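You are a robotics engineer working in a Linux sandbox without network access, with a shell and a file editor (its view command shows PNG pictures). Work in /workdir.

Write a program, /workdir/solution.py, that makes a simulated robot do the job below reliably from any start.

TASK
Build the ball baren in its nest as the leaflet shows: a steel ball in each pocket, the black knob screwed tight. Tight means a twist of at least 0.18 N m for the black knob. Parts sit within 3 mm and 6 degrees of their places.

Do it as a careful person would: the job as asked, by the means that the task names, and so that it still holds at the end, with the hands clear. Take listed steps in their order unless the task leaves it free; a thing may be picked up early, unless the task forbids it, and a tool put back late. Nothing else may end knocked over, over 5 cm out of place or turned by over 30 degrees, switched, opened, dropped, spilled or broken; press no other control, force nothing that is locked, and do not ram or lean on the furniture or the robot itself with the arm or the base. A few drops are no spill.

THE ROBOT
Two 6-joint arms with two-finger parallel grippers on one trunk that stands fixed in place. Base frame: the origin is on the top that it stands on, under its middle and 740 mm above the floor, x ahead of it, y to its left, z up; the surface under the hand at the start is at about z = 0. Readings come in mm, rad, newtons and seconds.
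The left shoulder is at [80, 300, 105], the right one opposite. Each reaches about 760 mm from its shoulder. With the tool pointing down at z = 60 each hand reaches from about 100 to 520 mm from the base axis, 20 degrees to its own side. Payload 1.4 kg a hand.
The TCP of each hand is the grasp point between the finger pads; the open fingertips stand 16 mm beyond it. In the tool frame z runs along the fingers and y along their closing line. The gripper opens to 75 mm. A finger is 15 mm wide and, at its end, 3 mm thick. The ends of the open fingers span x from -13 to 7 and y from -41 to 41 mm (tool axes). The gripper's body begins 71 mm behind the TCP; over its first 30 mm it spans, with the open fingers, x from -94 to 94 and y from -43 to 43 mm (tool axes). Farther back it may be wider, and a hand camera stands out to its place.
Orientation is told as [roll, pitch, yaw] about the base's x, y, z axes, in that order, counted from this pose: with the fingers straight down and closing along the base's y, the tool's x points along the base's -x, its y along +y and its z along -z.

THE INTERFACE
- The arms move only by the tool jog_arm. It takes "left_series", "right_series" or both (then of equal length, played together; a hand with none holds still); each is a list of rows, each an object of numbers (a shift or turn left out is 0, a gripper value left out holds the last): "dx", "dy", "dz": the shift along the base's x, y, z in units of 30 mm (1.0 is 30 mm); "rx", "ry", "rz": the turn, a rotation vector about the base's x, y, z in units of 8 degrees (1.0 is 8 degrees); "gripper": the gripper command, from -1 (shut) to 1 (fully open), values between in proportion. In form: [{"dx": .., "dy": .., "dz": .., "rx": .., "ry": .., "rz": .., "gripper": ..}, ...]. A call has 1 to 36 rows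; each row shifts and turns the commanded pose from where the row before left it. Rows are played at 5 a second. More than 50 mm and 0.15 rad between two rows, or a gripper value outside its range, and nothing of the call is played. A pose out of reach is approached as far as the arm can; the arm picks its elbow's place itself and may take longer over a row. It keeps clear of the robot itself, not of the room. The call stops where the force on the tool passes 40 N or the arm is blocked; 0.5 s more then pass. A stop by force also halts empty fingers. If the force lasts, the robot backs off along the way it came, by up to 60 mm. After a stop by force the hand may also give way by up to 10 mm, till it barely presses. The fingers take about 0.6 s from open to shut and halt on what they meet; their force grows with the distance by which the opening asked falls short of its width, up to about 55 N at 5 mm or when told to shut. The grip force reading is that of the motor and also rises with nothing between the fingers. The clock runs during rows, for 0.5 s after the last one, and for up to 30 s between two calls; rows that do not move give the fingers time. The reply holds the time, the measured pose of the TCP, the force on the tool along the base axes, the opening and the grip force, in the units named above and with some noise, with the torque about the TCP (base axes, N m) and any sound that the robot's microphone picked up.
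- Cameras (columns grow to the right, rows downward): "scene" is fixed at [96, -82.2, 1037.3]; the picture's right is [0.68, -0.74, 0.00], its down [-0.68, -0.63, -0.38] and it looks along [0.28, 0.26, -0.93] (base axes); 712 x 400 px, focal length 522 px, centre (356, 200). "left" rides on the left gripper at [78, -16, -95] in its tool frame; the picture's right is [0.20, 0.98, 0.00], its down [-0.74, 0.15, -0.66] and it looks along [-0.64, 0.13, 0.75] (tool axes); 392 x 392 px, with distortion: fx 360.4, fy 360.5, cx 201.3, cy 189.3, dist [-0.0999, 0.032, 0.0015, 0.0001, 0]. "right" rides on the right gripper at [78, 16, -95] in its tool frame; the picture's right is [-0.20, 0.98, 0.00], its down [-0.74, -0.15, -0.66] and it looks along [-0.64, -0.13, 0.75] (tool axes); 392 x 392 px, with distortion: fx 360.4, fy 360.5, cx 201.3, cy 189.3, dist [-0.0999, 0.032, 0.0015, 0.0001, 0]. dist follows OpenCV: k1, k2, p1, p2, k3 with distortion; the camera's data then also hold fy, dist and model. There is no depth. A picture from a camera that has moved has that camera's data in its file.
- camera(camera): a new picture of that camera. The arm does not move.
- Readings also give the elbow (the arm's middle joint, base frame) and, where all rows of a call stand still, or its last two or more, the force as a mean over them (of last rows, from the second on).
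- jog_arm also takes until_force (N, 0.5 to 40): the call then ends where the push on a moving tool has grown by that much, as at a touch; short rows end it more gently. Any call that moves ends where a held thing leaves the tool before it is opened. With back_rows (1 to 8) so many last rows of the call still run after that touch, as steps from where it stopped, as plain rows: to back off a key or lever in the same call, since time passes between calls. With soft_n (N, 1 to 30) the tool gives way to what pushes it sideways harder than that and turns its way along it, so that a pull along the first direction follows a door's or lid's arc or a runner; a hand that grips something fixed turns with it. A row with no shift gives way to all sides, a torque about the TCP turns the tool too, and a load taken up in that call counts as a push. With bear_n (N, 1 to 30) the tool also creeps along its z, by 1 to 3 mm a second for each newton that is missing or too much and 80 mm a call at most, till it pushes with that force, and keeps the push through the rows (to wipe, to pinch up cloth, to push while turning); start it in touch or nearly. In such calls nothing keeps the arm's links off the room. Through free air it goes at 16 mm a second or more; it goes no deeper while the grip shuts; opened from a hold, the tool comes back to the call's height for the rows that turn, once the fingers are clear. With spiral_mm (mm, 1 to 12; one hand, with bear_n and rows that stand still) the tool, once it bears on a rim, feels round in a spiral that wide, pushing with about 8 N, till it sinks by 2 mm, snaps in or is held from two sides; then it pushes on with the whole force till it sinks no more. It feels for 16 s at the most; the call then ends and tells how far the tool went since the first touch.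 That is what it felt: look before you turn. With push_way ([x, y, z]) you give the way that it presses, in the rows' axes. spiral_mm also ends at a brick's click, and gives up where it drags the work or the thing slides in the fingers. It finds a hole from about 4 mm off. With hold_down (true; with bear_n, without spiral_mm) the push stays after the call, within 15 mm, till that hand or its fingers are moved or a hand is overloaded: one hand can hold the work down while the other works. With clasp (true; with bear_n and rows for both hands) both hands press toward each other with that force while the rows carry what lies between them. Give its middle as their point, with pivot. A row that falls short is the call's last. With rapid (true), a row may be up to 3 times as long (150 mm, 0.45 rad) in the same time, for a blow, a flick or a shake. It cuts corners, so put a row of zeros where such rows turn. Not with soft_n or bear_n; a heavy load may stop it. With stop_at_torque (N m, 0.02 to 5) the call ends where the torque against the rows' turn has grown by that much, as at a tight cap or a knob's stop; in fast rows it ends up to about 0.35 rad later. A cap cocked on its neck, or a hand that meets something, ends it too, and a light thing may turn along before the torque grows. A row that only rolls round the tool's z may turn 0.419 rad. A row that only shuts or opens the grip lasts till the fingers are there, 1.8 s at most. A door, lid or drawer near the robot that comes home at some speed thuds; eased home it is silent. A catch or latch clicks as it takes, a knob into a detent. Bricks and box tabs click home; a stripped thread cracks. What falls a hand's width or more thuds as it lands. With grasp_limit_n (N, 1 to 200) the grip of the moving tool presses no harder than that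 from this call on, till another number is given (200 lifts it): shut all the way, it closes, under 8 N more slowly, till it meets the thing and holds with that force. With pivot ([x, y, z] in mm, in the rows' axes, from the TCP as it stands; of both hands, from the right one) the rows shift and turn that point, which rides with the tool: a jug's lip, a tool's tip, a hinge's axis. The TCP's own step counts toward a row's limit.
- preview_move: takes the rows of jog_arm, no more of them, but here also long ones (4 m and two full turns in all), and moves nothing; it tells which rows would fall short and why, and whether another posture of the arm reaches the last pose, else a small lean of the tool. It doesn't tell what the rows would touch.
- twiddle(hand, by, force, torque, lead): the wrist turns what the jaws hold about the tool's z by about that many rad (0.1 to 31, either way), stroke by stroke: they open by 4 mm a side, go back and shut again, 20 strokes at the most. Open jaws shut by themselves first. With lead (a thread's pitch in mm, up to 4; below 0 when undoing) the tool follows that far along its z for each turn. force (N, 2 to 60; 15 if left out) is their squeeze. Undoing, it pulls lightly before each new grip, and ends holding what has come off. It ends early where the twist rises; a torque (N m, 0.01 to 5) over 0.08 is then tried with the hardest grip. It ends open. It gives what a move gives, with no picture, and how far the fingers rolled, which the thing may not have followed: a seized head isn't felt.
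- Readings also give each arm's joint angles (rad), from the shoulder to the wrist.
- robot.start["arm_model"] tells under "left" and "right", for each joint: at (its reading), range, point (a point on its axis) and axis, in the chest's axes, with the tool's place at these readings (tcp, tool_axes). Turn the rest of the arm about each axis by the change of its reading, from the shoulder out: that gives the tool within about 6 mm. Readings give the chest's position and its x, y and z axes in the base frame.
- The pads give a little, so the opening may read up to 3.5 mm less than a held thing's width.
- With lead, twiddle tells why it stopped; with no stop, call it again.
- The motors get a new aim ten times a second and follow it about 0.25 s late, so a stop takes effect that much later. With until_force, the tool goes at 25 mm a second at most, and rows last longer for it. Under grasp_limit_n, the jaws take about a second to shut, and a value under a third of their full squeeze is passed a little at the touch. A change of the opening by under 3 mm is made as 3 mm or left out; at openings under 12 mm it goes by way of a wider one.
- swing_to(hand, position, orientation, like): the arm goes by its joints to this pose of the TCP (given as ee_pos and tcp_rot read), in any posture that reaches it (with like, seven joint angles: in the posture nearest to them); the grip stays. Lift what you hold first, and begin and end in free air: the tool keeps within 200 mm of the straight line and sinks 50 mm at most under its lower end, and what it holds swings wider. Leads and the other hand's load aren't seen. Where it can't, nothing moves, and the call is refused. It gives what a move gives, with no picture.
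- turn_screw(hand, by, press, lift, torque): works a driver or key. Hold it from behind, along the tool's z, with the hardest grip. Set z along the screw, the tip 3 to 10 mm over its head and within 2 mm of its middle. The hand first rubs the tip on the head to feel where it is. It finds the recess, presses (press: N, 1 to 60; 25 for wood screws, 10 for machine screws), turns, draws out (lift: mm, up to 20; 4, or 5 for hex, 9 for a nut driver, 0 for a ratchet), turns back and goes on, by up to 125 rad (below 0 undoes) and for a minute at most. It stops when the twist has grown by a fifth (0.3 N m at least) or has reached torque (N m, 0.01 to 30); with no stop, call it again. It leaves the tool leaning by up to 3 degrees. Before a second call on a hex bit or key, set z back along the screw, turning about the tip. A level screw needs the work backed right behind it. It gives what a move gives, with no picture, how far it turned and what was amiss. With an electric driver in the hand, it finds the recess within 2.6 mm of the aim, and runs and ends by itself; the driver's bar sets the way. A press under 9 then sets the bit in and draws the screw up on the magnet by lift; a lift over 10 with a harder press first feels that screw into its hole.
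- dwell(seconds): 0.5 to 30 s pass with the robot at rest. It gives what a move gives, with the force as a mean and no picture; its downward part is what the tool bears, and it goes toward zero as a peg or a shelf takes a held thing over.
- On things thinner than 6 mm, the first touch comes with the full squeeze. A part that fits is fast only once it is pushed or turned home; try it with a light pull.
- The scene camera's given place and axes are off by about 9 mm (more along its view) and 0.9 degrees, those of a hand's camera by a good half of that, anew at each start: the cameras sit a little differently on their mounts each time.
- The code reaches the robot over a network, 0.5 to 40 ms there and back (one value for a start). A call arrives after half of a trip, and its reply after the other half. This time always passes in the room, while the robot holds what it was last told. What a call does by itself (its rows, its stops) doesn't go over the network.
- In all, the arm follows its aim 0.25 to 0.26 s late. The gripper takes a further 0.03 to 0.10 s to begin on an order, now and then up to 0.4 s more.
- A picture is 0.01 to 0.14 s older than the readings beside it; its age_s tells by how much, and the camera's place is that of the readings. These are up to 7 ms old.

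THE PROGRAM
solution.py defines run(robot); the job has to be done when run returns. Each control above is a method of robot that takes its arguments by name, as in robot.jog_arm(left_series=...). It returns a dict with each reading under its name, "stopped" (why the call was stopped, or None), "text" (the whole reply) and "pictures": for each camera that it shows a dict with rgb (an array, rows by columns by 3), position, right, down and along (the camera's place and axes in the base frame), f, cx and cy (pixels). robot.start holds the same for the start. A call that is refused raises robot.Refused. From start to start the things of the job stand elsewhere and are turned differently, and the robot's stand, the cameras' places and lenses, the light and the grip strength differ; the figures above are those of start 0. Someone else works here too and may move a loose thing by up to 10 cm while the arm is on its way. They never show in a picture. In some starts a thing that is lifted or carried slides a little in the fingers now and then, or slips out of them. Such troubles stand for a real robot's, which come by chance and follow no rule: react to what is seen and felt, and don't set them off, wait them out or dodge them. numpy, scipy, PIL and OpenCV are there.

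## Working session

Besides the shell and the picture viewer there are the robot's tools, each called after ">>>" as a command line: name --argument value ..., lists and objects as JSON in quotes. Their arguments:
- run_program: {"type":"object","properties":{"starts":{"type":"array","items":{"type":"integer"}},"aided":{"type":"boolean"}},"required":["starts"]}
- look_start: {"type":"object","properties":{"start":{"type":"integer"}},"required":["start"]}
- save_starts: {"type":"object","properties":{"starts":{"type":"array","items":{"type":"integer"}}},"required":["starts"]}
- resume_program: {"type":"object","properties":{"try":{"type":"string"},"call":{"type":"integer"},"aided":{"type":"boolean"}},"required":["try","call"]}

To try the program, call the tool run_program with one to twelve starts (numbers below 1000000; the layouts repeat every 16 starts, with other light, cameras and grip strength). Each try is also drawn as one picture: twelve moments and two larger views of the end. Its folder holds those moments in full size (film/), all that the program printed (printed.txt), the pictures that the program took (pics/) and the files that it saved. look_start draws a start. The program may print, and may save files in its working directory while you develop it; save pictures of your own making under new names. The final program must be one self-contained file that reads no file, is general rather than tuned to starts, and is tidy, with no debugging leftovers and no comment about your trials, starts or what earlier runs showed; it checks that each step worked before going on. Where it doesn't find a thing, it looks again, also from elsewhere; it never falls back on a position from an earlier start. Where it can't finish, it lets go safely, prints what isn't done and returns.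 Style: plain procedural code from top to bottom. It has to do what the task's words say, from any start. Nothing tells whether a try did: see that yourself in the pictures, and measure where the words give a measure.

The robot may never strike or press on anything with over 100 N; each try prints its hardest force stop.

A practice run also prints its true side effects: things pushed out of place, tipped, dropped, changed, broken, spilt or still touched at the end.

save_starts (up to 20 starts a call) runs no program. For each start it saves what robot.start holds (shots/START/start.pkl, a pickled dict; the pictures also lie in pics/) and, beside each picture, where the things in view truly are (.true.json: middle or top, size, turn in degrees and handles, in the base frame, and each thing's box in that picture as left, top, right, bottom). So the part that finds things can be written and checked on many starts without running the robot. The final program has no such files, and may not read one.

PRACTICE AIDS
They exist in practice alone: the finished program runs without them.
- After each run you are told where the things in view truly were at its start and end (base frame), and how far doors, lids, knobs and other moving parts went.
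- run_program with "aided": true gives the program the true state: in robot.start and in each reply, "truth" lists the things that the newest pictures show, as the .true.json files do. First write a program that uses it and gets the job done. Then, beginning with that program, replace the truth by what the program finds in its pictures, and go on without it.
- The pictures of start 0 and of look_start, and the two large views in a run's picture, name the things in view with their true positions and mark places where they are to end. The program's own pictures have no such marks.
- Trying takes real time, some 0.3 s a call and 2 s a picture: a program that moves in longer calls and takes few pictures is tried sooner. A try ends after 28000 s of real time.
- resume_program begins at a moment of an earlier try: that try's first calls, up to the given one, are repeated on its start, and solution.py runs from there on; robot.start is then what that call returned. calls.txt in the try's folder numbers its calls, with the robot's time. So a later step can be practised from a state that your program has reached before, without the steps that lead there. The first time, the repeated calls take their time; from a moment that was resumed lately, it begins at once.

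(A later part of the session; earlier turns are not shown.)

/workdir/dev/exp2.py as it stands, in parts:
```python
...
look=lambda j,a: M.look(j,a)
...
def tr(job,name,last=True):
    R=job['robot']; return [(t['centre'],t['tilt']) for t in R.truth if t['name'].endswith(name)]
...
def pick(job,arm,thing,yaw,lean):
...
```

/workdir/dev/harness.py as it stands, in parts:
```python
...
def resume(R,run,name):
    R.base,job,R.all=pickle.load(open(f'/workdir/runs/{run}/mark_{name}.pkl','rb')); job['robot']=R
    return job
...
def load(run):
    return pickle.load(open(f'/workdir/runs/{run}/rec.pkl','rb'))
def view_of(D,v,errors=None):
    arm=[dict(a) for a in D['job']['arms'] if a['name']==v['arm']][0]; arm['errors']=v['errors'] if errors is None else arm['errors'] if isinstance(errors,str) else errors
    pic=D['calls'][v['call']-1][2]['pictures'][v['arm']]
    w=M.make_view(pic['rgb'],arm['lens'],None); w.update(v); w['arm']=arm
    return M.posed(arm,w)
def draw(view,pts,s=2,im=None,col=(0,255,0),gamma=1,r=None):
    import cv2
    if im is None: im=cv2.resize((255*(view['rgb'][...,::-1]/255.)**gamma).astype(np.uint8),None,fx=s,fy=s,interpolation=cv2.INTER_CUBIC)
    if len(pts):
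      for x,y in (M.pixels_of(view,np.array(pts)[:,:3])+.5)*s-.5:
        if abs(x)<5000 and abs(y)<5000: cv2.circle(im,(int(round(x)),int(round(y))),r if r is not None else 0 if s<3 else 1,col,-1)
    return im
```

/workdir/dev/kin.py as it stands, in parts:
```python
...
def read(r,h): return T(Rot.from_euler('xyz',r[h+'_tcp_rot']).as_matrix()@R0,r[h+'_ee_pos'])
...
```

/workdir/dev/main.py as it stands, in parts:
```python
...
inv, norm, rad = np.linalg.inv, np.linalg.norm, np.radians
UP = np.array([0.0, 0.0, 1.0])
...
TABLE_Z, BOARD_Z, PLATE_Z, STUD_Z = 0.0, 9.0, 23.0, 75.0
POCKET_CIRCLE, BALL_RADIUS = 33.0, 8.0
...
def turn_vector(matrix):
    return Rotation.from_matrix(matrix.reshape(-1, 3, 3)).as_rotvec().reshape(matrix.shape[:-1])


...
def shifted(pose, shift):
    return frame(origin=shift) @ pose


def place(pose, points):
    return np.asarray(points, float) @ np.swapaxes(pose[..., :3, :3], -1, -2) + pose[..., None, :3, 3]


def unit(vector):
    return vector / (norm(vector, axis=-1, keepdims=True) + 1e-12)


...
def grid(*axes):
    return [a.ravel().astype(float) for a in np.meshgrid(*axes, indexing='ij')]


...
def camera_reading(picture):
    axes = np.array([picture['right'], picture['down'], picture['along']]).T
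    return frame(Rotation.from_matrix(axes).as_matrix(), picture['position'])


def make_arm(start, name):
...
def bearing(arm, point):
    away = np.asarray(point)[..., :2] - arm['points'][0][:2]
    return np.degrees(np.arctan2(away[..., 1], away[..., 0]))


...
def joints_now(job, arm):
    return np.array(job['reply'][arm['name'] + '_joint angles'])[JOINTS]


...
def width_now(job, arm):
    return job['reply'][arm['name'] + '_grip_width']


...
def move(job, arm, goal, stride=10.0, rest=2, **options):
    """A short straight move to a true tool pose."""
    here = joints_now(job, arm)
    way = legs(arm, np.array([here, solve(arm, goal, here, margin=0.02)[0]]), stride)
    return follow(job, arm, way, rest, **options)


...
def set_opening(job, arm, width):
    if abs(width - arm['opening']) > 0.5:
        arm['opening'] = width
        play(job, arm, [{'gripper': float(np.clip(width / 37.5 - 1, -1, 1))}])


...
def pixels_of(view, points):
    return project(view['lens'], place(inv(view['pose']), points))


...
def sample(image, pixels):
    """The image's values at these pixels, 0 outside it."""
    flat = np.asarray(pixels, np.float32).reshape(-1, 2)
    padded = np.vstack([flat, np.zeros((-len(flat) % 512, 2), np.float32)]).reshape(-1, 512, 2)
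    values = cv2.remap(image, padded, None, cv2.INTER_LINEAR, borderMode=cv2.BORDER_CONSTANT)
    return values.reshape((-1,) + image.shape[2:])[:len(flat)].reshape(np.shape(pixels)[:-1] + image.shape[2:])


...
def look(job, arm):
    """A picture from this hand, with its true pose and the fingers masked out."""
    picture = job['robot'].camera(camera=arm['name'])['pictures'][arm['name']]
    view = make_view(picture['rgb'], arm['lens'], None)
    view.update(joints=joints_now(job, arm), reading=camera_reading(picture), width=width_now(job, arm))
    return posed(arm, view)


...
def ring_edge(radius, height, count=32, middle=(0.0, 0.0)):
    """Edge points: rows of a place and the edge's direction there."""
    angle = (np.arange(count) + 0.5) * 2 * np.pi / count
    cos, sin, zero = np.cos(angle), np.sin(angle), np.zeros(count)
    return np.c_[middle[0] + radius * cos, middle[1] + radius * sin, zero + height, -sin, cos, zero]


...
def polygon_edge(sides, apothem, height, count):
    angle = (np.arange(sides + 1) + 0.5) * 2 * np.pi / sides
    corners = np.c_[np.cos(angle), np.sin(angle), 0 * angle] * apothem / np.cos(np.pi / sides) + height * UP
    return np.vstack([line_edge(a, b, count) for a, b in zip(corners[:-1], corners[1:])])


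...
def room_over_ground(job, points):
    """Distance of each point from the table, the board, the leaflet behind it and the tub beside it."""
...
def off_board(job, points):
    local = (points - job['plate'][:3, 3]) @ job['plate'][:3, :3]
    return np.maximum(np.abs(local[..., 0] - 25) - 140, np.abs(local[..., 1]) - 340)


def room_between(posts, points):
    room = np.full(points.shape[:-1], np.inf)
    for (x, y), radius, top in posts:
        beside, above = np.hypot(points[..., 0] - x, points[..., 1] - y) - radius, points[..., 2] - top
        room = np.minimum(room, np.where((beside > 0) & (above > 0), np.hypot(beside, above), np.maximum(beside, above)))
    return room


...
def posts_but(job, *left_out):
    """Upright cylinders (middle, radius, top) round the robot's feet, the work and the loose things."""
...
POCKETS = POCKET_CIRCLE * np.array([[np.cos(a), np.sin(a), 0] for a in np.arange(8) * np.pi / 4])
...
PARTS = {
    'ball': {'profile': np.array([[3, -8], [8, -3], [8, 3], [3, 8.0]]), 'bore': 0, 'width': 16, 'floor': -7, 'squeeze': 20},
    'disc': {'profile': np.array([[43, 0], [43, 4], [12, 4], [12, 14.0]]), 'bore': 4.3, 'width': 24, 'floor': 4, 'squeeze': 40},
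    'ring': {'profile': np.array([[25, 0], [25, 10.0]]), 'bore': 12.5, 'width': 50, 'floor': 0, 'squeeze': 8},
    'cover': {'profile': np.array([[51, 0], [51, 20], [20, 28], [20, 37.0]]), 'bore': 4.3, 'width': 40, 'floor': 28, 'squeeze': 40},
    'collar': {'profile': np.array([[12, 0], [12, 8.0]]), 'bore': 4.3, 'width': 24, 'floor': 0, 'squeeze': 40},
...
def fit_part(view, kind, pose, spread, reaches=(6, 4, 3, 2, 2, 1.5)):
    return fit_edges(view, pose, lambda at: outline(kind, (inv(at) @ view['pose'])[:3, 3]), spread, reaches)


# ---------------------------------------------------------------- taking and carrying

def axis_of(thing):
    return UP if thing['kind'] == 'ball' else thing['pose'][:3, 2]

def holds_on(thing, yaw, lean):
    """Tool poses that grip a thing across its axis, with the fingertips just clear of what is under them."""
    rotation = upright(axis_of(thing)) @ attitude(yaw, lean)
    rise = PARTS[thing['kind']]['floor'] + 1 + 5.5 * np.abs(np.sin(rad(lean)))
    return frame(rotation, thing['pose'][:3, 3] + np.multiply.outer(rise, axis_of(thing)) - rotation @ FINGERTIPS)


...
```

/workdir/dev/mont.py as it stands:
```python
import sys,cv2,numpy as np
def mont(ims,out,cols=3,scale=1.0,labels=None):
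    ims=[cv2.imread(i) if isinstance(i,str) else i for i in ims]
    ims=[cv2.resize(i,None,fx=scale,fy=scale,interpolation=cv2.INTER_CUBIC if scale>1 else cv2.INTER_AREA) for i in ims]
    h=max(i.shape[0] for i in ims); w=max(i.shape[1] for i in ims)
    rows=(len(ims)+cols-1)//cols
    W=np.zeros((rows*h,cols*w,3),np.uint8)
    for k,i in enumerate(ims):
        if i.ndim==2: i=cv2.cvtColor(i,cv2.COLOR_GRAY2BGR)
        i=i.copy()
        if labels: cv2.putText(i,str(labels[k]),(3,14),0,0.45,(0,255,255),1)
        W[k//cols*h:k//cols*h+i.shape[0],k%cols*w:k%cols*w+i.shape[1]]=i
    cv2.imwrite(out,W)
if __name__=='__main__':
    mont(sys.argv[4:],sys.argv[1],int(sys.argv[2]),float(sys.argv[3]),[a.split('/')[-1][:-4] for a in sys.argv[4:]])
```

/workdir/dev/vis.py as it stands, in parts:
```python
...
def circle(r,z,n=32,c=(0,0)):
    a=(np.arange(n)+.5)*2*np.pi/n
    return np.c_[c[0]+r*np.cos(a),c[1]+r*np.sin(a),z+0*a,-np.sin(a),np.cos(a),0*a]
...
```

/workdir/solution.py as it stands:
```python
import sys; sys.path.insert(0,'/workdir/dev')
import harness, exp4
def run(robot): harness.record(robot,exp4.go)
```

>>> resume_program --try "009_start1" --call 247 --aided true

```text
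start 1: the program ran to its end; ended at 557 s after 139 calls; force stops 0; side effects: bb knob is still touched; picture: runs/011_start1/film.png
truly, at the start (base frame, mm): steel ball middle [218.0, 153.0, 17.0], turned -54.0 degrees; steel ball middle [174.0, 159.0, 8.0], turned -88.0 degrees; steel ball middle [202.0, 246.0, 17.0], turned -178.0 degrees; steel ball middle [240.0, 259.0, 17.0], turned -90.0 degrees; steel ball middle [403.0, 255.0, 17.0], turned -77.0 degrees; steel ball middle [326.0, 306.0, 17.0], turned 152.0 degrees; steel ball middle [318.0, 266.0, 17.0], turned -73.0 degrees; steel ball middle [293.0, 352.0, 8.0], turned 15.0 degrees; white thrust disc middle [373.0, 118.0, 16.0], turned 88.0 degrees; red cushion ring middle [470.0, 279.0, 12.0], turned 78.0 degrees; beech cover middle [399.0, -222.0, 28.0], turned 94.0 degrees; brass collar middle [167.0, 16.0, 4.0], turned -179.0 degrees; black knob middle [294.0, -151.0, 25.0], turned -90.0 degrees; yellow t-shirt middle [422.0, -497.0, 35.0], its own corners (two of the hem, then the upper outer ends) [[345.0, -504.0, 5.0], [417.0, -495.0, 6.0], [473.0, -598.0, 5.0], [368.0, -422.0, 5.0]], the middle of its top edge [508.0, -521.0, 9.0], 21% lying open; washing tub middle [420.0, -510.0, 43.0], turned -90.0 degrees; baren work board middle [325.0, -10.0, 10.0], turned -90.0 degrees
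truly, at the end (base frame, mm): white thrust disc middle [300.0, -9.0, 35.0], turned 63.0 degrees; red cushion ring middle [299.0, -9.0, 37.0], turned 23.0 degrees; beech cover middle [403.0, -220.0, 28.0], turned 90.0 degrees; brass collar middle [299.0, -9.0, 46.0], turned 151.0 degrees; black knob middle [300.0, -10.0, 90.0], turned -68.0 degrees; ball plate middle [300.0, -10.0, 44.0], turned -90.0 degrees; baren work board middle [325.0, -10.0, 10.0], turned -90.0 degrees; ball baren leaflet middle [591.0, -21.0, 133.0], turned -91.0 degrees
eft c 0.0 5
pick disc q0.89 [ 0.5 -0.1  0.6] lean 5 settle 0.8/2 w 21.8 21.6 37.1
 in hand q0.94 [-0.6  1.  -0.2] [0.5 0.2 0. ] est [-1.6 -0.  92.9] true [(array([-3.,  0., 92.]), 0)]
mark over_disc 259
 m 0.4 [-0.  -0.2 76.2] [(array([ 0.,  0., 81.]), 0)]
  74:[-0.2  0.7 74.5]/1 70:[-0.2  0.8 70.3]/1 68:[-0.1  0.9 67.5]/1 60:[-0.1  0.9 59.7]/0 52:[-0.1  0.9 53.1]/1 44:[-0.5  0.7 45.8]/1 36:[-0.5  0.5 38.5]/2 32:[ 0.1  0.6 35.6]/2 30:[-0.6  0.7 32.7]/2 26:[ 0.1  0.1 29.3]/2 24:[-0.1  0.9 28.5]/9
  true [(array([ 0.,  0., 35.]), 0)]
  end [(array([ 0.,  0., 35.]), 0)]
ring left c 32.7 10
tilt 0.32684852337015086 [ 2.1  0.9 57. ]
pick ring q0.30 [7.2 0.5 0. ] lean 10 settle 0.9/1 w 47.3 47.3 7.0
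 in hand q0.32 [-0.9  1.4 -0.7] [-0.4  1.3  0. ] est [ 0.8 -2.6 91.9] true [(array([-5.,  1., 92.]), 16)]
mark over_ring 295
 m 0.4 [-0.1 -0.2 43.8] [(array([-4.,  3., 52.]), 32)]
  40:[-0.5 -0.1 41.1]/2 38:[ 0.  -0.4 38.2]/6 34:[ 0.4 -1.1 36.4]/5 32:[ 0.5 -1.8 34.3]/11 28:[ 1.3 -2.  31.9]/12 26:[ 1.8 -1.7 31.1]/16
  true [(array([-2.,  2., 44.]), 17)]
  end [(array([ 0.,  1., 37.]), 0)]
cover right c 1.0 10
pick cover q0.64 [1.5 1.7 0.2] lean 10 settle 0.6/2 w 38.4 5.8 0.1
 in hand q0.17 [-0.5 -0.4 -1.6] [-1.3 -1.2 -0. ] est [ -1.4  -0.8 103.9] true [(array([ 103., -211.,   28.]), 0)]
mark over_cover 322
 m 0.3 [-0.2  0.1 58.6] [(array([ 103., -211.,   28.]), 0)]
  56:[-0.3  0.2 55.7]/1 52:[-0.9 -0.3 52.2]/2 50:[-1.   0.1 49.1]/2 42:[-1.  -0.9 45.3]/9 34:[-0.9 -1.  43.9]/21
  true [(array([ 103., -211.,   28.]), 0)]
  end [(array([ 103., -211.,   28.]), 0)]
collar left c 0.9 5
pick collar q0.97 [ 1.  -0.1  0.1] lean 5 settle 0.9/3 w 21.4 21.4 34.4
 in hand q0.95 [-0.4 -0.  -0.5] [-0.2  0.4 -0. ] est [ 0.9  2.1 90.2] true [(array([ 0.,  1., 89.]), 1)]
mark over_collar 347
 m 0.4 [ 0.3  0.2 76.6] [(array([ 1.,  0., 80.]), 0)]
  74:[ 0.3  0.7 73.4]/2 70:[ 0.4  0.4 70.6]/2 68:[ 0.5  0.1 67.1]/2 64:[ 0.6  0.1 64.2]/2 62:[ 0.4 -0.3 62.1]/2 58:[-0.1 -0.6 59. ]/2 56:[-0.2 -0.7 56.3]/2 52:[ 0.1 -0.5 51.5]/1
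  true [(array([ 0., -1., 55.]), 0)]
  end [(array([ 0., -1., 46.]), 0)]
knob right c 0.8 10
pick knob q0.43 [ 0.6  0.7 -0.1] lean 10 settle 0.3/2 w 43.0 43.0 36.6
 in hand q0.69 [-1.5 -0.6  1. ] [ 0.2 -1.  -0. ] est [  0.1  -0.9 101.9] true [(array([ -1.,  -3., 102.]), 0)]
mark over_knob 373
 m 1.3 [ 0.4  1.1 76. ] [(array([ 0., -1., 90.]), 1)]
  74:[ 0.4  0.8 74.8]/4 70:[ 0.4  0.6 74.5]/7 68:[ 0.1  0.9 73.7]/13
  true [(array([ 0., -1., 90.]), 0)]
mark knob 386
cpu 5 s
```

```bash
cd /workdir/dev; cat > t18.py <<'E'
from harness import *
from main import *
from mont import mont
def calls(D,a,b):
  for i,(k,kw,r) in list(enumerate(D['calls']))[a:b]:
    if k=='jog_arm':
        h='left' if 'left_series' in kw else 'right'; rows=kw[h+'_series']; print(i,h[0],'%.1f'%r['time_s'],len(rows),np.array([sum(x.get(a,0) for x in rows)*30 for a in('dx','dy','dz')]),np.array(r[h+'_ee_pos']),np.array(r[h+'_force']),r[h+'_grip_width'],r[h+'_finger_force'],r['stopped'],[x for x in r if ' ' in x and x[:4] not in('left','righ','ches')])
    else: print(i,k)
if __name__=='__main__':
  D=load(sys.argv[1]); V=[v for v in D['views'] if v['tag'][0]=='hover cover']
  calls(D,V[0]['call']-1,V[0]['call']+8)
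  mont([draw(view_of(D,x),[],1) for x in D['views']],'/tmp/m.png',5,0.8)
E
python3 t18.py 011_start1
```

```text
67 camera
68 r 464.9 7 [  1.    4.4 -25.9] [ 396.2 -223.6   58.3] [ 0.1 -1.   2.1] 53.5 0.1 None []
69 r 466.0 3 [ 0.5 -1.6 -4.4] [ 396.7 -224.1   53.9] [1.1 1.  2.5] 53.5 0.1 None []
70 r 466.9 2 [ 0.1 -1.2 -0.9] [ 396.4 -225.2   52.6] [2.3 0.6 2. ] 53.5 0.0 None []
71 r 469.2 6 [0 0 0] [ 396.6 -225.    52.4] [-4.6 -1.   1.1] 38.4 39.3 None []
72 r 471.3 7 [ 0.4 -0.7 25.4] [ 399.  -225.8   76. ] [ 1.5  0.8 -1.4] 5.8 0.1 stopped in row 6 (right hand): the held thing left the tool; the commanded pose is now the measured one ['stopped in row 6 (right hand)']
73 r 474.7 14 [-95.7 199.3  52.3] [302.3 -27.3 129.3] [1.6 1.2 2.3] 0.0 14.1 None []
74 camera
75 r 476.9 8 [  0.8   1.  -24. ] [303.9 -27.2 103.9] [3.5 3.8 2. ] 0.0 13.7 None []
```

View /tmp/m.png

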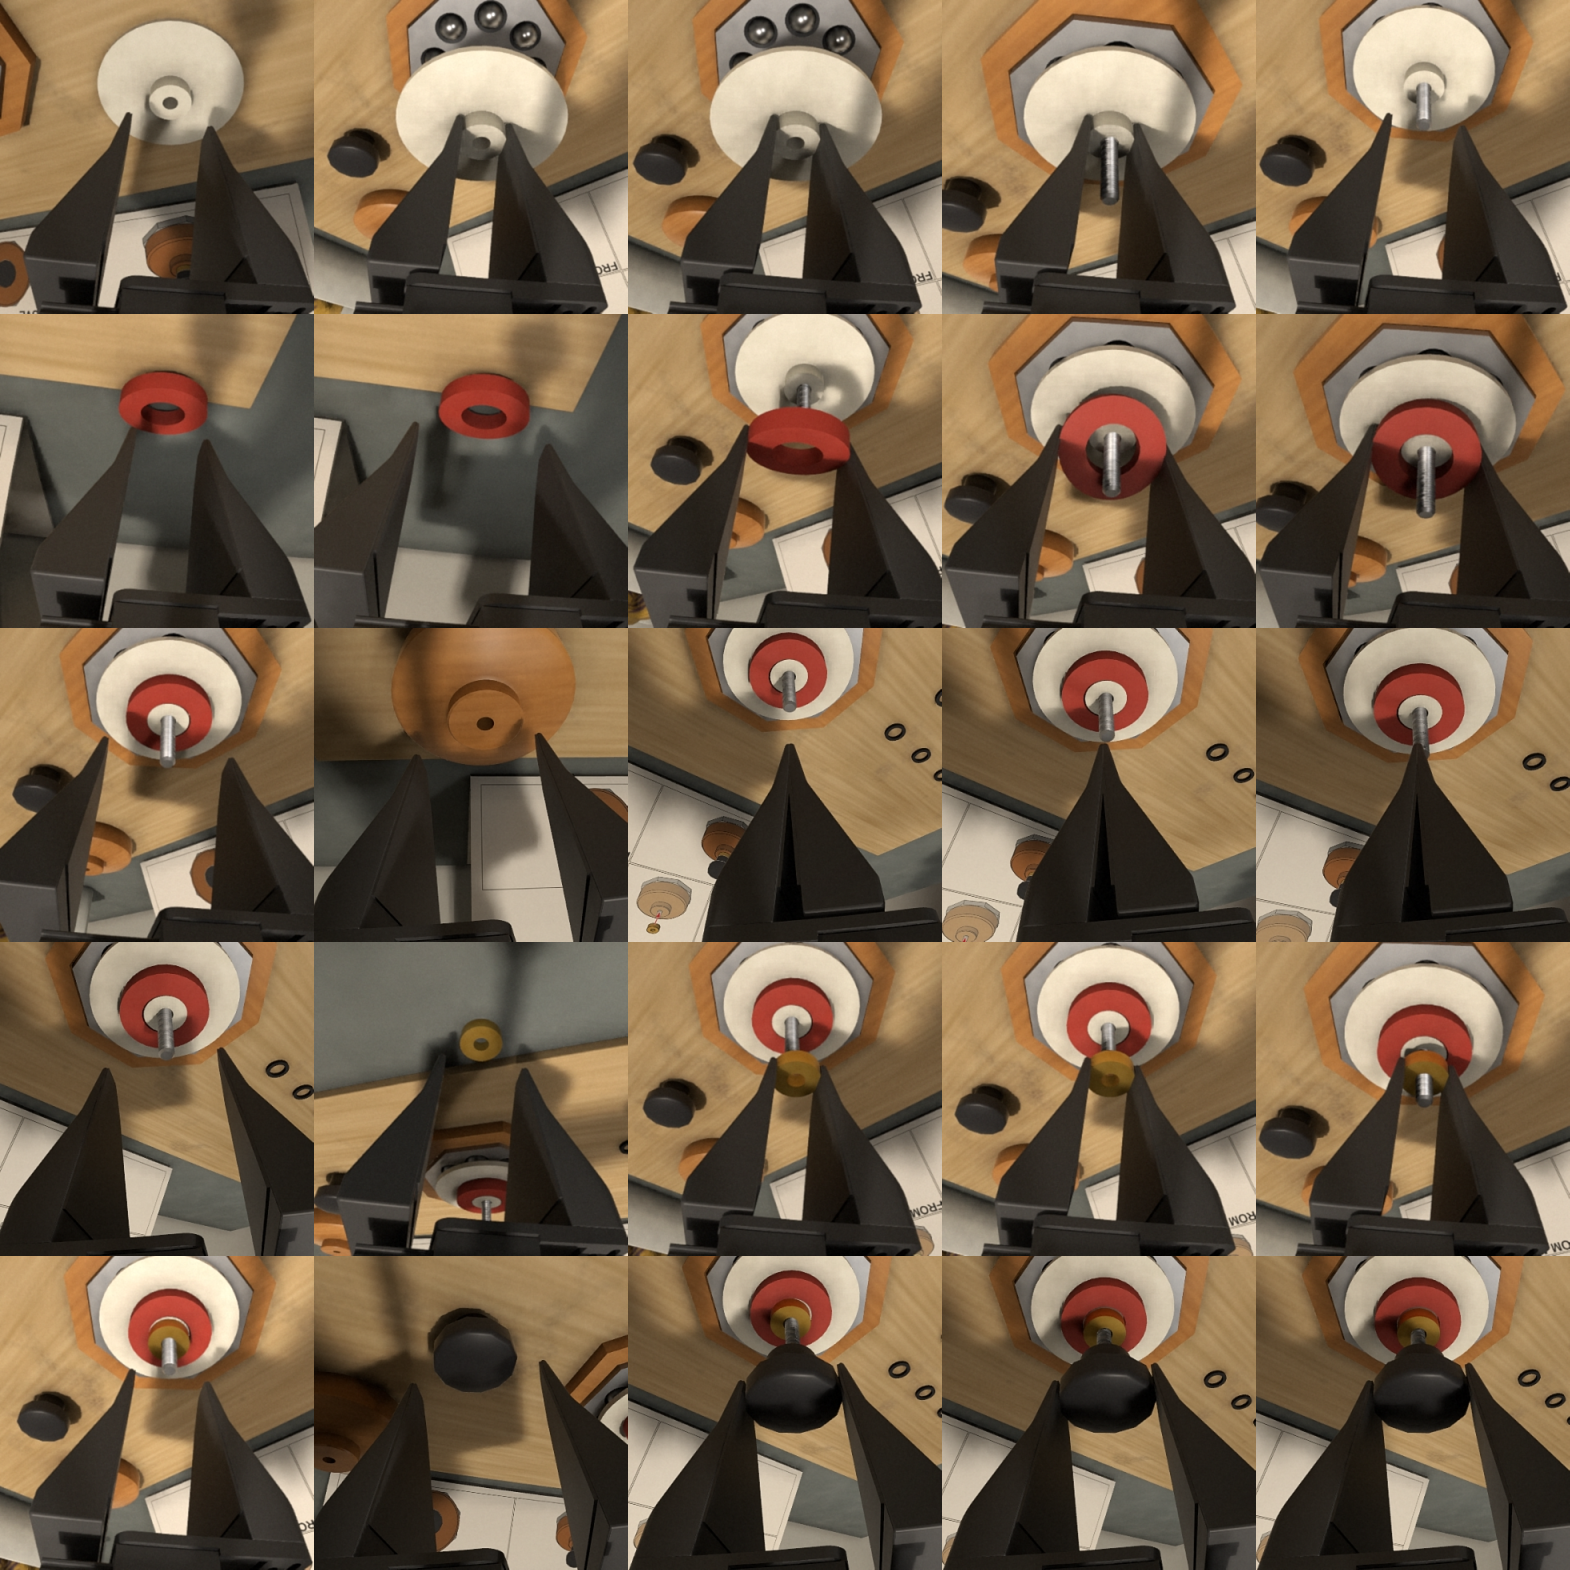

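```bash
cd /workdir/dev; cat > exp5.py <<'E'
from exp2 import *
def go(R):
    run,nm=open('/workdir/dev/resume.txt').read().split()
    job=resume(R,run,nm); job['reply']=R.dwell(seconds=.5)
    arm=job['arms'][1]; k='cover'; thing=[t for t in job['things'] if t['kind']==k][0]
    for f,lean,off in ((40,10,0),(40,10,0),(15,10,0),(25,10,20),(200,10,0),(40,0,40),(25,0,-20),(40,20,0),(25,20,10),(15,20,30)):
        PARTS[k]['squeeze']=f; yaw=bearing(arm,thing['pose'][:3,3])+off
        grip=pick(job,arm,thing,yaw,lean); G=holds_on(thing,yaw,lean)
        move(job,arm,shifted(G,[-30,30,40]),20);  move(job,arm,shifted(G,[0,0,20]),20)
        v=look(job,arm); pose,q=fit_part(v,k,v['tool']@grip,[3,3,3,4,4,1],(12,8,6,4,3,2,2)); d=inv(grip)@inv(v['tool'])@pose
        print('  f',f,'w',width_now(job,arm),'q%.2f'%q,d[:3,3],np.degrees(turn_vector(d[:3,:3])),tr(job,k))
        move(job,arm,shifted(G,1*UP),4); set_opening(job,arm,54); job['things'].append(thing)
E
sed -i 's/exp4/exp5/g' ../solution.py; echo 009_start1 found > resume.txt
```

```text
(no output)
```

>>> resume_program --try "009_start1" --call 78 --aided true

```text
start 1: the program ran to its end; ended at 289 s after 122 calls; force stops 0; side effects: none; picture: runs/012_start1/film.png
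truly, at the start (base frame, mm): steel ball middle [218.0, 153.0, 17.0], turned -54.0 degrees; steel ball middle [174.0, 159.0, 8.0], turned -88.0 degrees; steel ball middle [202.0, 246.0, 17.0], turned -178.0 degrees; steel ball middle [240.0, 259.0, 17.0], turned -90.0 degrees; steel ball middle [403.0, 255.0, 17.0], turned -77.0 degrees; steel ball middle [326.0, 306.0, 17.0], turned 152.0 degrees; steel ball middle [318.0, 266.0, 17.0], turned -73.0 degrees; steel ball middle [293.0, 352.0, 8.0], turned 15.0 degrees; white thrust disc middle [373.0, 118.0, 16.0], turned 88.0 degrees; red cushion ring middle [470.0, 279.0, 12.0], turned 78.0 degrees; beech cover middle [399.0, -222.0, 28.0], turned 94.0 degrees; brass collar middle [167.0, 16.0, 4.0], turned -179.0 degrees; black knob middle [294.0, -151.0, 25.0], turned -90.0 degrees; yellow t-shirt middle [422.0, -497.0, 35.0], its own corners (two of the hem, then the upper outer ends) [[345.0, -504.0, 5.0], [417.0, -495.0, 6.0], [473.0, -598.0, 5.0], [368.0, -422.0, 5.0]], the middle of its top edge [508.0, -521.0, 9.0], 21% lying open; washing tub middle [420.0, -510.0, 43.0], turned -90.0 degrees; baren work board middle [325.0, -10.0, 10.0], turned -90.0 degrees
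truly, at the end (base frame, mm): steel ball middle [218.0, 153.0, 17.0], turned -54.0 degrees; steel ball middle [174.0, 159.0, 8.0], turned -88.0 degrees; steel ball middle [202.0, 246.0, 17.0], turned -178.0 degrees; steel ball middle [240.0, 259.0, 17.0], turned -90.0 degrees; steel ball middle [403.0, 255.0, 17.0], turned -77.0 degrees; steel ball middle [326.0, 306.0, 17.0], turned 152.0 degrees; steel ball middle [318.0, 266.0, 17.0], turned -73.0 degrees; steel ball middle [293.0, 352.0, 8.0], turned 15.0 degrees; white thrust disc middle [373.0, 118.0, 16.0], turned 88.0 degrees; red cushion ring middle [470.0, 279.0, 12.0], turned 78.0 degrees; beech cover middle [412.0, -218.0, 28.0], turned 88.0 degrees; brass collar middle [167.0, 16.0, 4.0], turned -179.0 degrees; black knob middle [294.0, -151.0, 25.0], turned -90.0 degrees; baren work board middle [325.0, -10.0, 10.0], turned -90.0 degrees; ball plate middle [300.0, -10.0, 44.0], turned -90.0 degrees; ball baren leaflet middle [591.0, -21.0, 133.0], turned -91.0 degrees
pick cover q0.63 [1.7 1.3 0.3] lean 10 settle 1.0/1 w 38.5 0.0 12.1
  f 40 w 0.0 q0.34 [ 4.6 -3.2 -3.4] [-8.8 -2.6 -0.1] [([404.0, -220.0, 28.0], 0)]
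pick cover q0.60 [4.7 3.  0.1] lean 10 settle 0.6/1 w 38.2 38.2 34.1
  f 40 w 38.2 q0.63 [2.5 0.3 1.7] [ 0.  -1.4 -0. ] [([400.0, -219.0, 52.0], 1)]
pick cover q0.54 [ 1.6 -1.4  0.3] lean 10 settle 0.5/3 w 38.6 38.6 10.5
  f 15 w 38.6 q0.67 [0.9 0.4 0.6] [ 0.1 -1.2 -0. ] [([401.0, -220.0, 51.0], 1)]
pick cover q0.60 [0.7 2.2 0.2] lean 10 settle 0.3/3 w 39.1 39.1 21.5
  f 25 w 39.1 q0.69 [ 0.9 -0.2  0.3] [ 0.4 -1.1  0. ] [([401.0, -217.0, 49.0], 1)]
pick cover q0.59 [ 0.7 -2.2  0.3] lean 10 settle 0.9/2 w 37.9 37.9 57.9
  f 200 w 37.6 q0.67 [ 0.3 -0.6 -5.3] [ 0.1 -0.6 -0. ] [([402.0, -222.0, 45.0], 1)]
pick cover q0.77 [-2.3 -0.6  0. ] lean 0 settle 0.8/2 w 38.8 38.8 34.4
  f 40 w 38.8 q0.79 [ 0.4  1.1 -0.1] [ 0.2 -0.5 -0. ] [([400.0, -220.0, 49.0], 0)]
pick cover q0.70 [ 2.3 -0.1  0.2] lean 0 settle 0.6/2 w 39.0 39.0 21.3
  f 25 w 39.0 q0.76 [ 0.7 -1.8 -0.3] [-0.5 -0.5  0. ] [([402.0, -219.0, 50.0], 0)]
pick cover q0.62 [-0.3  1.6 -0.1] lean 20 settle 0.8/2 w 37.8 37.8 34.1
  f 40 w 37.8 q0.57 [ 0.9 -0.2  0. ] [-0.2  0.1 -0. ] [([402.0, -223.0, 49.0], 1)]
pick cover q0.62 [ 1.5  0.3 -0.1] lean 20 settle 0.7/2 w 39.0 39.0 21.5
  f 25 w 39.0 q0.62 [0.9 1.3 0.1] [-0.1 -0.1 -0. ] [([402.0, -223.0, 48.0], 1)]
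pick cover q0.73 [ 1.2 -0.4 -0. ] lean 20 settle 0.3/2 w 38.3 38.3 13.3
  f 15 w 38.3 q0.59 [1.1 0.8 0.3] [-0.1  0.   0. ] [([404.0, -222.0, 48.0], 1)]
cpu 1 s
```

```bash
cd /workdir/dev; cat > data.py <<'E'
from harness import *
from main import *
from mont import mont
F,CAL=pickle.load(open('/workdir/dev/cal.pkl','rb'))
RUNS=['007_start0','007_start6']+['008_start%d'%s for s in (18,21,23,25,28,30)]
def old_views(pred=lambda t:True,runs=RUNS):
    for run in runs:
        D=load(run); D['job']['arms']=[make_arm(D['start'],h) for h in('left','right')]
        for v in D['views']:
            if pred(v['tag']):
                w=view_of(D,v,CAL[run,v['arm']]); w['run']=run; w['plate']=D['job']['plate']; yield w
views=old_views
def crop(v,c,half,size=250,pts=(),gamma=1):
    u=pixels_of(v,[c])[0]; r=half*v['lens']['f']/norm(v['pose'][:3,3]-c); s=size/2/r
    im=cv2.warpAffine((255*(v['rgb'][...,::-1]/255.)**gamma).astype(np.uint8),np.array([[s,0,size/2-s*u[0]],[0,s,size/2-s*u[1]]]),(size,size),flags=cv2.INTER_CUBIC)
    if len(pts):
        for x,y in (pixels_of(v,np.array(pts)[:,:3])-u)*s+size/2: cv2.circle(im,(int(round(x)),int(round(y))),1 if size>300 else 0,(0,255,0),-1)
    return im
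E
cat > t19.py <<'E'
from data import *
import json
for n in range(16):
    T={}
    for c in ('scene','left','right'):
        for t in json.load(open(f'/workdir/shots/{n}/pics/000_{c}.true.json'))['things']:
            if t.get('tilt') and 'ball' not in t['name']: T[t['name']]=t['tilt']
    print(n,T,end='; ')
ims=[]
for run in RUNS:
    L=[]
    for v in views(lambda t:t in('far','near'),[run]):
        for t in v['truth']:
            if t['name']=='steel ball':
                c=np.array(t['centre']); u=pixels_of(v,[c])
                if sample(v['free'],u)[0]>.9: L.append((norm(v['pose'][:3,3]-c),crop(v,c,16,100)))
    L.sort(key=lambda x:x[0]); idx=np.linspace(0,len(L)-1,14).astype(int); ims+=[L[i][1] for i in idx]; print([int(L[i][0]) for i in idx])
mont(ims,'/tmp/m.png',14)
E
python3 t19.py
```

```text
0 {'red cushion ring': 11, 'black knob': 180}; 1 {'red cushion ring': 19}; 2 {}; 3 {}; 4 {}; 5 {}; 6 {'black knob': 60}; 7 {'black knob': 180}; 8 {}; 9 {'red cushion ring': 18}; 10 {}; 11 {}; 12 {'red cushion ring': 11}; 13 {}; 14 {'red cushion ring': 20}; 15 {'red cushion ring': 12}; [216, 218, 227, 240, 248, 264, 279, 283, 298, 315, 333, 535, 634, 724]
[208, 212, 240, 264, 267, 284, 287, 297, 304, 316, 321, 356, 606, 674]
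[213, 214, 222, 229, 230, 291, 292, 303, 309, 331, 333, 638, 640, 685]
[245, 266, 295, 309, 318, 321, 332, 335, 365, 376, 399, 432, 526, 603]
[222, 225, 237, 255, 256, 271, 287, 288, 307, 343, 348, 401, 473, 622]
[217, 219, 234, 258, 285, 302, 314, 316, 357, 367, 456, 513, 628, 660]
[265, 272, 282, 293, 296, 304, 305, 312, 316, 353, 375, 392, 483, 548]
[231, 257, 273, 279, 285, 309, 323, 324, 333, 349, 354, 392, 416, 480]
```

View /tmp/m.png

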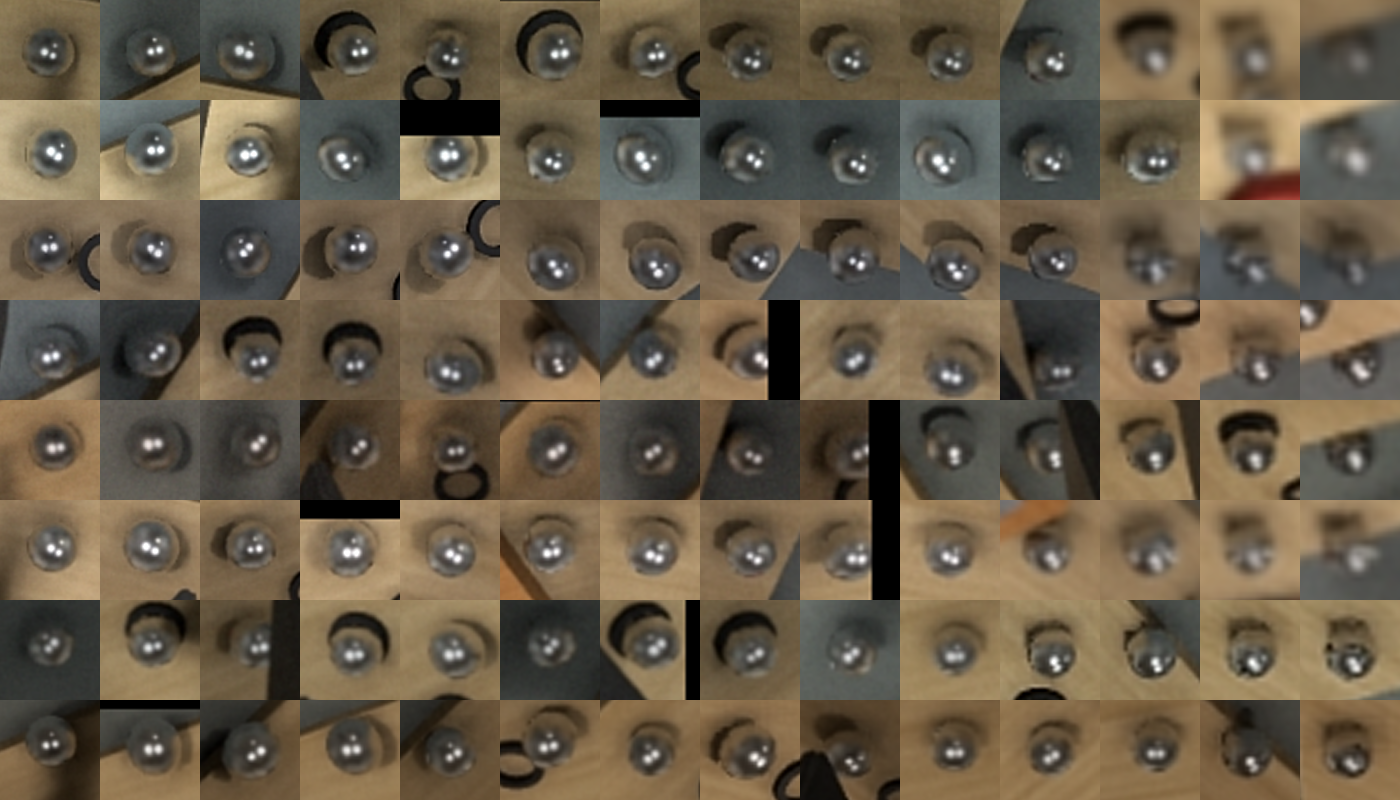

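```bash
cd /workdir/dev; cat > t20.py <<'E'
from data import *
import collections
np.set_printoptions(precision=2)
S=collections.defaultdict(list); ims=[]; ALL={}
for run in RUNS:
  VV=list(views(lambda t:t in('far','near','plate') or t[0]=='close',[run])); ALL[run]=VV
  for h in ('left','right'):
    V=[v for v in VV if v['arm']['name']==h]; P=V[0]['plate']
    x,y=grid(np.arange(-105,156,10),np.arange(-330,331,10)); B=place(P,np.c_[x,y,x*0-14]); B=B[np.hypot(x,y)>75]
    def cols(v,pts): u=pixels_of(v,pts); return sample(v['image'],u)[sample(v['free'],u)>.9]
    ref=np.median(np.vstack([cols(v,B) for v in V]),0); f=lambda c:np.c_[np.log(c[:,0]/c[:,1])-np.log(ref[0]/ref[1]),np.log(c[:,2]/c[:,1])-np.log(ref[2]/ref[1]),np.log(c[:,1]/ref[1])]
    print(run,h,ref)
    for v in V:
        v['ref']=ref
        c=cols(v,B)
        if len(c)>50: S['board']+=list(f(c[::25]))
        c=cols(v,place(P,np.c_[x*0-150,y*.5,x*0-23])[::20])
        if len(c)>20: S['table']+=list(f(c[::8]))
        c=cols(v,place(P,polygon_edge(8,58,-4,2)[:,:3]))
        if len(c)>8: S['nest'].append(np.median(f(c),0))
        for t in v['truth']:
            k=t['name'].split()[-1]
            if k in PARTS and k!='ball' and t['tilt']<25:
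                r,z={'disc':(30,4),'ring':(19,10),'cover':(35,24),'collar':(8.5,8),'knob':(12,31)}[k]
                c=cols(v,ring_edge(r,z-PARTS[k]['profile'][-1,1]/2,16)[:,:3]+t['centre'])
                if len(c)>10 and norm(v['pose'][:3,3]-t['centre'])<480: S[k].append(np.median(f(c),0))
for k,a in S.items():
    a=np.array(a); print('%7s'%k,len(a),*[np.percentile(a[:,i],[1,10,50,90,99]) for i in range(3)])
pickle.dump(ALL,open('/tmp/all.pkl','wb'))
E
python3 t20.py; ls -la /tmp/all.pkl
```

```text
007_start0 left [148.21 129.5   94.94]
007_start0 right [166.   139.47 102.09]
007_start6 left [189.46 168.13 128.37]
007_start6 right [199.82 171.37 128.86]
008_start18 left [137.24 116.04  91.81]
008_start18 right [130.75 113.34  91.83]
008_start21 left [147.26 124.47  96.37]
008_start21 right [171.85 138.91 103.92]
008_start23 left [160.19 127.26  90.31]
008_start23 right [162.15 133.05  95.12]
008_start25 left [173.46 144.82 109.73]
008_start25 right [166.69 138.63 104.38]
008_start28 left [158.02 134.79  98.76]
008_start28 right [160.75 139.15 101.47]
008_start30 left [148.77 119.76  84.92]
008_start30 right [154.3  124.12  87.65]
  board 6988 [-0.15 -0.03 -0.01  0.07  0.24] [-0.3  -0.05 -0.    0.04  0.23] [-1.16 -0.48 -0.    0.16  0.43]
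   nest 198 [0.11 0.14 0.17 0.18 0.19] [-0.22 -0.21 -0.18 -0.09 -0.01] [-0.68 -0.48 -0.21 -0.09 -0.  ]
  table 836 [-0.23 -0.21 -0.2  -0.18  0.04] [-0.37  0.24  0.26  0.27  0.29] [-1.63 -0.81 -0.31 -0.16 -0.1 ]
 collar 84 [-0.03  0.03  0.06  0.08  0.09] [-0.48 -0.47 -0.44 -0.35 -0.26] [-0.81 -0.59 -0.34  0.12  0.48]
  cover 80 [0.14 0.16 0.17 0.18 0.2 ] [-0.22 -0.21 -0.18 -0.15 -0.1 ] [-0.66 -0.51 -0.22 -0.12 -0.03]
   disc 109 [-0.15 -0.15 -0.14 -0.13 -0.13] [0.19 0.19 0.21 0.22 0.23] [-0.    0.17  0.39  0.46  0.53]
   ring 33 [0.64 0.65 0.68 0.7  0.7 ] [0.1  0.13 0.14 0.15 0.16] [-1.4  -1.11 -0.88 -0.62 -0.55]
   knob 33 [-0.18 -0.16 -0.15 -0.13 -0.12] [0.22 0.25 0.28 0.3  0.3 ] [-1.51 -1.42 -1.05 -0.81 -0.6 ]
-rw-r--r-- 1 agent agent 1665198244 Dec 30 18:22 /tmp/all.pkl
```

```bash
rm /tmp/all.pkl; cd /workdir/dev; python3 - <<'E'
s=open('main.py').read()
s=s.replace('''

# ---------------------------------------------------------------- taking and carrying
''','''

# ---------------------------------------------------------------- finding things

# Colours as logarithms against the board's wood (red over green, blue over green, brightness), and their spread.
TINTS = {'disc': ([-0.14, 0.21, 0.35], [0.05, 0.07, 0.3]), 'ring': ([0.68, 0.14, -0.85], [0.16, 0.12, 0.7]),
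         'cover': ([0.17, -0.18, -0.25], [0.045, 0.07, 0.6]), 'collar': ([0.05, -0.43, -0.3], [0.07, 0.11, 0.7]),
         'knob': ([-0.15, 0.27, -1.25], [0.09, 0.11, 0.36])}


def learn_wood(job, arm, views):
    x, y = grid(np.arange(-105, 156, 10), np.arange(-330, 331, 10))
    points = place(job['plate'], np.c_[x, y, 0 * x + BOARD_Z - PLATE_Z][np.hypot(x, y) > 75])
    colours = [sample(v['image'], pixels)[sample(v['free'], pixels) > 0.9] for v in views for pixels in [pixels_of(v, points)]]
    arm['wood'] = np.median(np.vstack(colours), axis=0)


def evidence(view, kind):
    """For each pixel, how much it looks like this part; for a ball, like the white glint on its top."""
    if kind not in view:
        logs = np.log(view['image'] / view['arm']['wood']).astype(np.float32)
        tints = np.dstack([logs[..., 0] - logs[..., 1], logs[..., 2] - logs[..., 1], logs[..., 1]])
        if kind == 'ball':
            lines = [np.eye(15), np.eye(15)[::-1], np.ones((1, 21)), np.ones((21, 1))]
            ground = np.max([cv2.morphologyEx(logs[..., 2], cv2.MORPH_OPEN, line.astype(np.uint8)) for line in lines], 0)
            white = np.clip(tints[..., 1] / 0.1, 0, 1) * np.clip((logs[..., 2] + 0.5) / 0.5, 0, 1)
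            view[kind] = np.clip((logs[..., 2] - ground - 0.1) / 0.5, 0, 1) * white * view['free']
        else:
            mean, spread = np.float32(TINTS[kind])
            view[kind] = np.exp(-0.5 * (((tints - mean) / spread) ** 2).sum(2)) * view['free']
    return view[kind]


def ground_height(job, points):
    from_plate = norm(points[..., :2] - job['plate'][:2, 3], axis=-1)
    return np.select([from_plate < 51, from_plate < 66, off_board(job, points) < 0], [PLATE_Z, 19.5, BOARD_Z], TABLE_Z)


def glints(view, middles):
    """Where balls with these middles mirror the lamps above them."""
    return pixels_of(view, middles + BALL_RADIUS * unit(unit(view['pose'][:3, 3] - middles) + UP))


def likely_places(job, views, kind):
    """Middles of what looks like this part in the pictures laid over each other, best first, with their scores."""
    step, (radius, height) = 2.5, PARTS[kind]['profile'].max(0)
    xs, ys = np.arange(-40, 640, step), np.arange(-480, 680, step)
    points = np.stack(np.broadcast_arrays(xs[:, None], ys, 0), -1)
    points[..., 2] = ground_height(job, points)
    usable = (room_over_ground(job, points + 4 * UP) > 0) & (room_between(posts_but(job, job, *job['things']), points) > -12)
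    points[..., 2] += BALL_RADIUS if kind == 'ball' else 0.6 * height
    total, weights = np.zeros(usable.shape, np.float32), np.zeros(usable.shape, np.float32)
    for view in views:
        local = place(inv(view['pose']), points)
        near = (local[..., 2] < 480) & (np.abs(local[..., :2]).max(-1) < 0.62 * local[..., 2])
        pixels = glints(view, points[near]) if kind == 'ball' else pixels_of(view, points[near])
        image = cv2.dilate(evidence(view, kind), np.ones((7, 7))) if kind == 'ball' else evidence(view, kind)
        weight = sample(view['free'], pixels) * np.minimum(250 / local[near][:, 2], 1.2) ** 3
        total[near] += weight * sample(image, pixels)
        weights[near] += weight
    fused = total / (weights + 0.1) * usable
    inner, outer = (cv2.GaussianBlur(fused, (0, 0), share * radius / step) for share in ((0.25, 2) if kind == 'ball' else (0.5, 1.6)))
    scores = (inner - outer) * usable
    peaks = (scores >= cv2.dilate(scores, np.ones((int(radius / step) * 2 + 1,) * 2))) & (scores > 0.06)
    middles = points[peaks] - (0 if kind == 'ball' else 0.1 * height) * UP
    taken = (distances(middles, place(job['plate'], np.vstack([POCKETS, np.zeros(3)]))).min(1) < 10 if kind == 'ball'
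             else distances(middles, job['plate'][None, :3, 3])[:, 0] < 60)
    return sorted(zip(middles[~taken], scores[peaks][~taken]), key=lambda found: -found[1])


def distances(points, others):
    return norm(points[:, None, :2] - others[None, :, :2], axis=2)


# ---------------------------------------------------------------- taking and carrying
''')
s=s.replace("view.update(joints=joints_now(job, arm), reading=camera_reading(picture), width=width_now(job, arm))","view.update(arm=arm, joints=joints_now(job, arm), reading=camera_reading(picture), width=width_now(job, arm))")
open('main.py','w').write(s)
E
cat >> data.py <<'E'
def setup(run,pred=lambda t:t in('far','near','plate')):
    V=list(views(pred,[run])); arms={v['arm']['name']:v['arm'] for v in V}
    job=dict(plate=V[0]['plate'],arms=list(arms.values()),things=[],stack=[(68,23),(4,75)])
    for v in V: v['arm']=arms[v['arm']['name']]
    for a in job['arms']: learn_wood(job,a,[v for v in V if v['arm'] is a])
    T={}
    for v in V:
        for t in v['truth']:
            k=t['name'].split()[-1]
            if k in PARTS and not any(norm(np.array(t['centre'])-o['centre'])<3 for o in T.get(k,[])): T.setdefault(k,[]).append(t)
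    return job,V,T
E
cat > t21.py <<'E'
from data import *
import time
for run in RUNS:
    job,V,T=setup(run); t=time.time(); print(run)
    for k in PARTS:
        L=likely_places(job,V,k); C=np.array([x['centre'] for x in T.get(k,[])]).reshape(-1,3)
        print('  ',k,len(C),*['%.2f'%s+('/%d'%d if d<25 else str(m[:2].astype(int))) for m,s in L[:12 if k=='ball' else 3] for d in [distances(m[None],C).min() if len(C) else 99]])
    print('  %.1fs'%(time.time()-t))
E
python3 t21.py
```

```text
007_start0
   ball 8 0.83/2 0.80/1 0.80/2 0.79/2 0.78/1 0.78/0 0.75/1 0.73/1 0.51[285 307] 0.26[282 355] 0.24[335 352] 0.21[335 265]
   disc 1 0.52/3
   ring 1 0.27/15
   cover 1 0.35/18
   collar 1 0.44/0
   knob 1 0.36/3 0.23[162 385] 0.18[117 257]
  3.4s
007_start6
   ball 8 0.86/0 0.83/3 0.83/0 0.80/1 0.77/2 0.76/1 0.67/2 0.64/2 0.49[232 262] 0.40[282 307] 0.40[232 307] 0.36[287 255]
   disc 1 0.49/2 0.07[427 677] 0.07[  35 -155]
   ring 1 0.36/2
   cover 1 0.33/9
   collar 1 0.45/1
   knob 1 0.38/3 0.28[172 407] 0.28[ 350 -312]
  3.3s
008_start18
   ball 8 0.82/3 0.82/2 0.76/1 0.75/2 0.75/2 0.72/2 0.71/4 0.51/5 0.31[-27 -52] 0.29/23 0.28[190 305] 0.26[240 352]
   disc 1 0.47/1 0.07[  2 230] 0.06[195 592]
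   ring 1 0.32/12
   cover 1 0.37/1
   collar 1 0.30/4
   knob 1 0.47/8 0.31[  97 -240] 0.30[ 25 -70]
  3.3s
008_start21
   ball 8 0.83/0 0.83/4 0.79/1 0.78/1 0.77/1 0.69/3 0.67/5 0.57/6 0.42[282 160] 0.41[332 112] 0.35[337  70] 0.28[282  72]
   disc 1 0.46/6 0.11[427 527]
   ring 1 0.33/7
   cover 1 0.40/13 0.08[ 290 -105]
   collar 1 0.39/1
   knob 1 0.34[22 50] 0.29/8 0.29[185 437]
  3.2s
008_start23
   ball 8 0.84/1 0.84/2 0.83/2 0.82/1 0.80/4 0.78/2 0.78/2 0.72/1 0.52[232 260] 0.28[282 257] 0.23[417 155] 0.22[ -7 -40]
   disc 1 0.43/6 0.09[ 480 -165]
   ring 1 0.33/8
   cover 1 0.30/11 0.06[247  20]
   collar 1 0.41/3
   knob 1 0.36[32 47] 0.33[ 102 -245] 0.32[ 30 -45]
  3.3s
008_start25
   ball 8 0.82/1 0.81/3 0.81/4 0.80/3 0.78/2 0.78/0 0.78/1 0.76/2 0.44/24 0.39[282 255] 0.31[332 262] 0.25[330 307]
   disc 1 0.53/7 0.10[440 677]
   ring 1 0.36/6
   cover 1 0.36/10 0.07[297  70]
   collar 1 0.38/1
   knob 1 0.42/4 0.24[ 25 -57] 0.19[ 367 -312]
  3.3s
008_start28
   ball 8 0.83/2 0.82/2 0.82/4 0.81/2 0.81/1 0.76/2 0.75/3 0.57/1 0.36[332 117] 0.23[280 160] 0.22[332  75] 0.22[330 160]
   disc 1 0.49/1 0.09[480 585] 0.09[355 522]
   ring 1 0.29/18
   cover 1 0.39/20 0.08[ 290 -102]
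   collar 1 0.33/2
   knob 1 0.41/7 0.21[180 412] 0.20[ 527 -375]
  3.3s
008_start30
   ball 8 0.85/1 0.83/2 0.83/2 0.78/4 0.77/4 0.74/3 0.73/2 0.33/2 0.33[280 117] 0.33[330 117] 0.24[280 162] 0.24[332   5]
   disc 1 0.46/2 0.11[347 520] 0.10[490 577]
   ring 1 0.34/6
   cover 1 0.35/16
   collar 1 0.39/3
   knob 1 0.43/8 0.30[ 15 -50] 0.23[ 192 -440]
  3.3s
```

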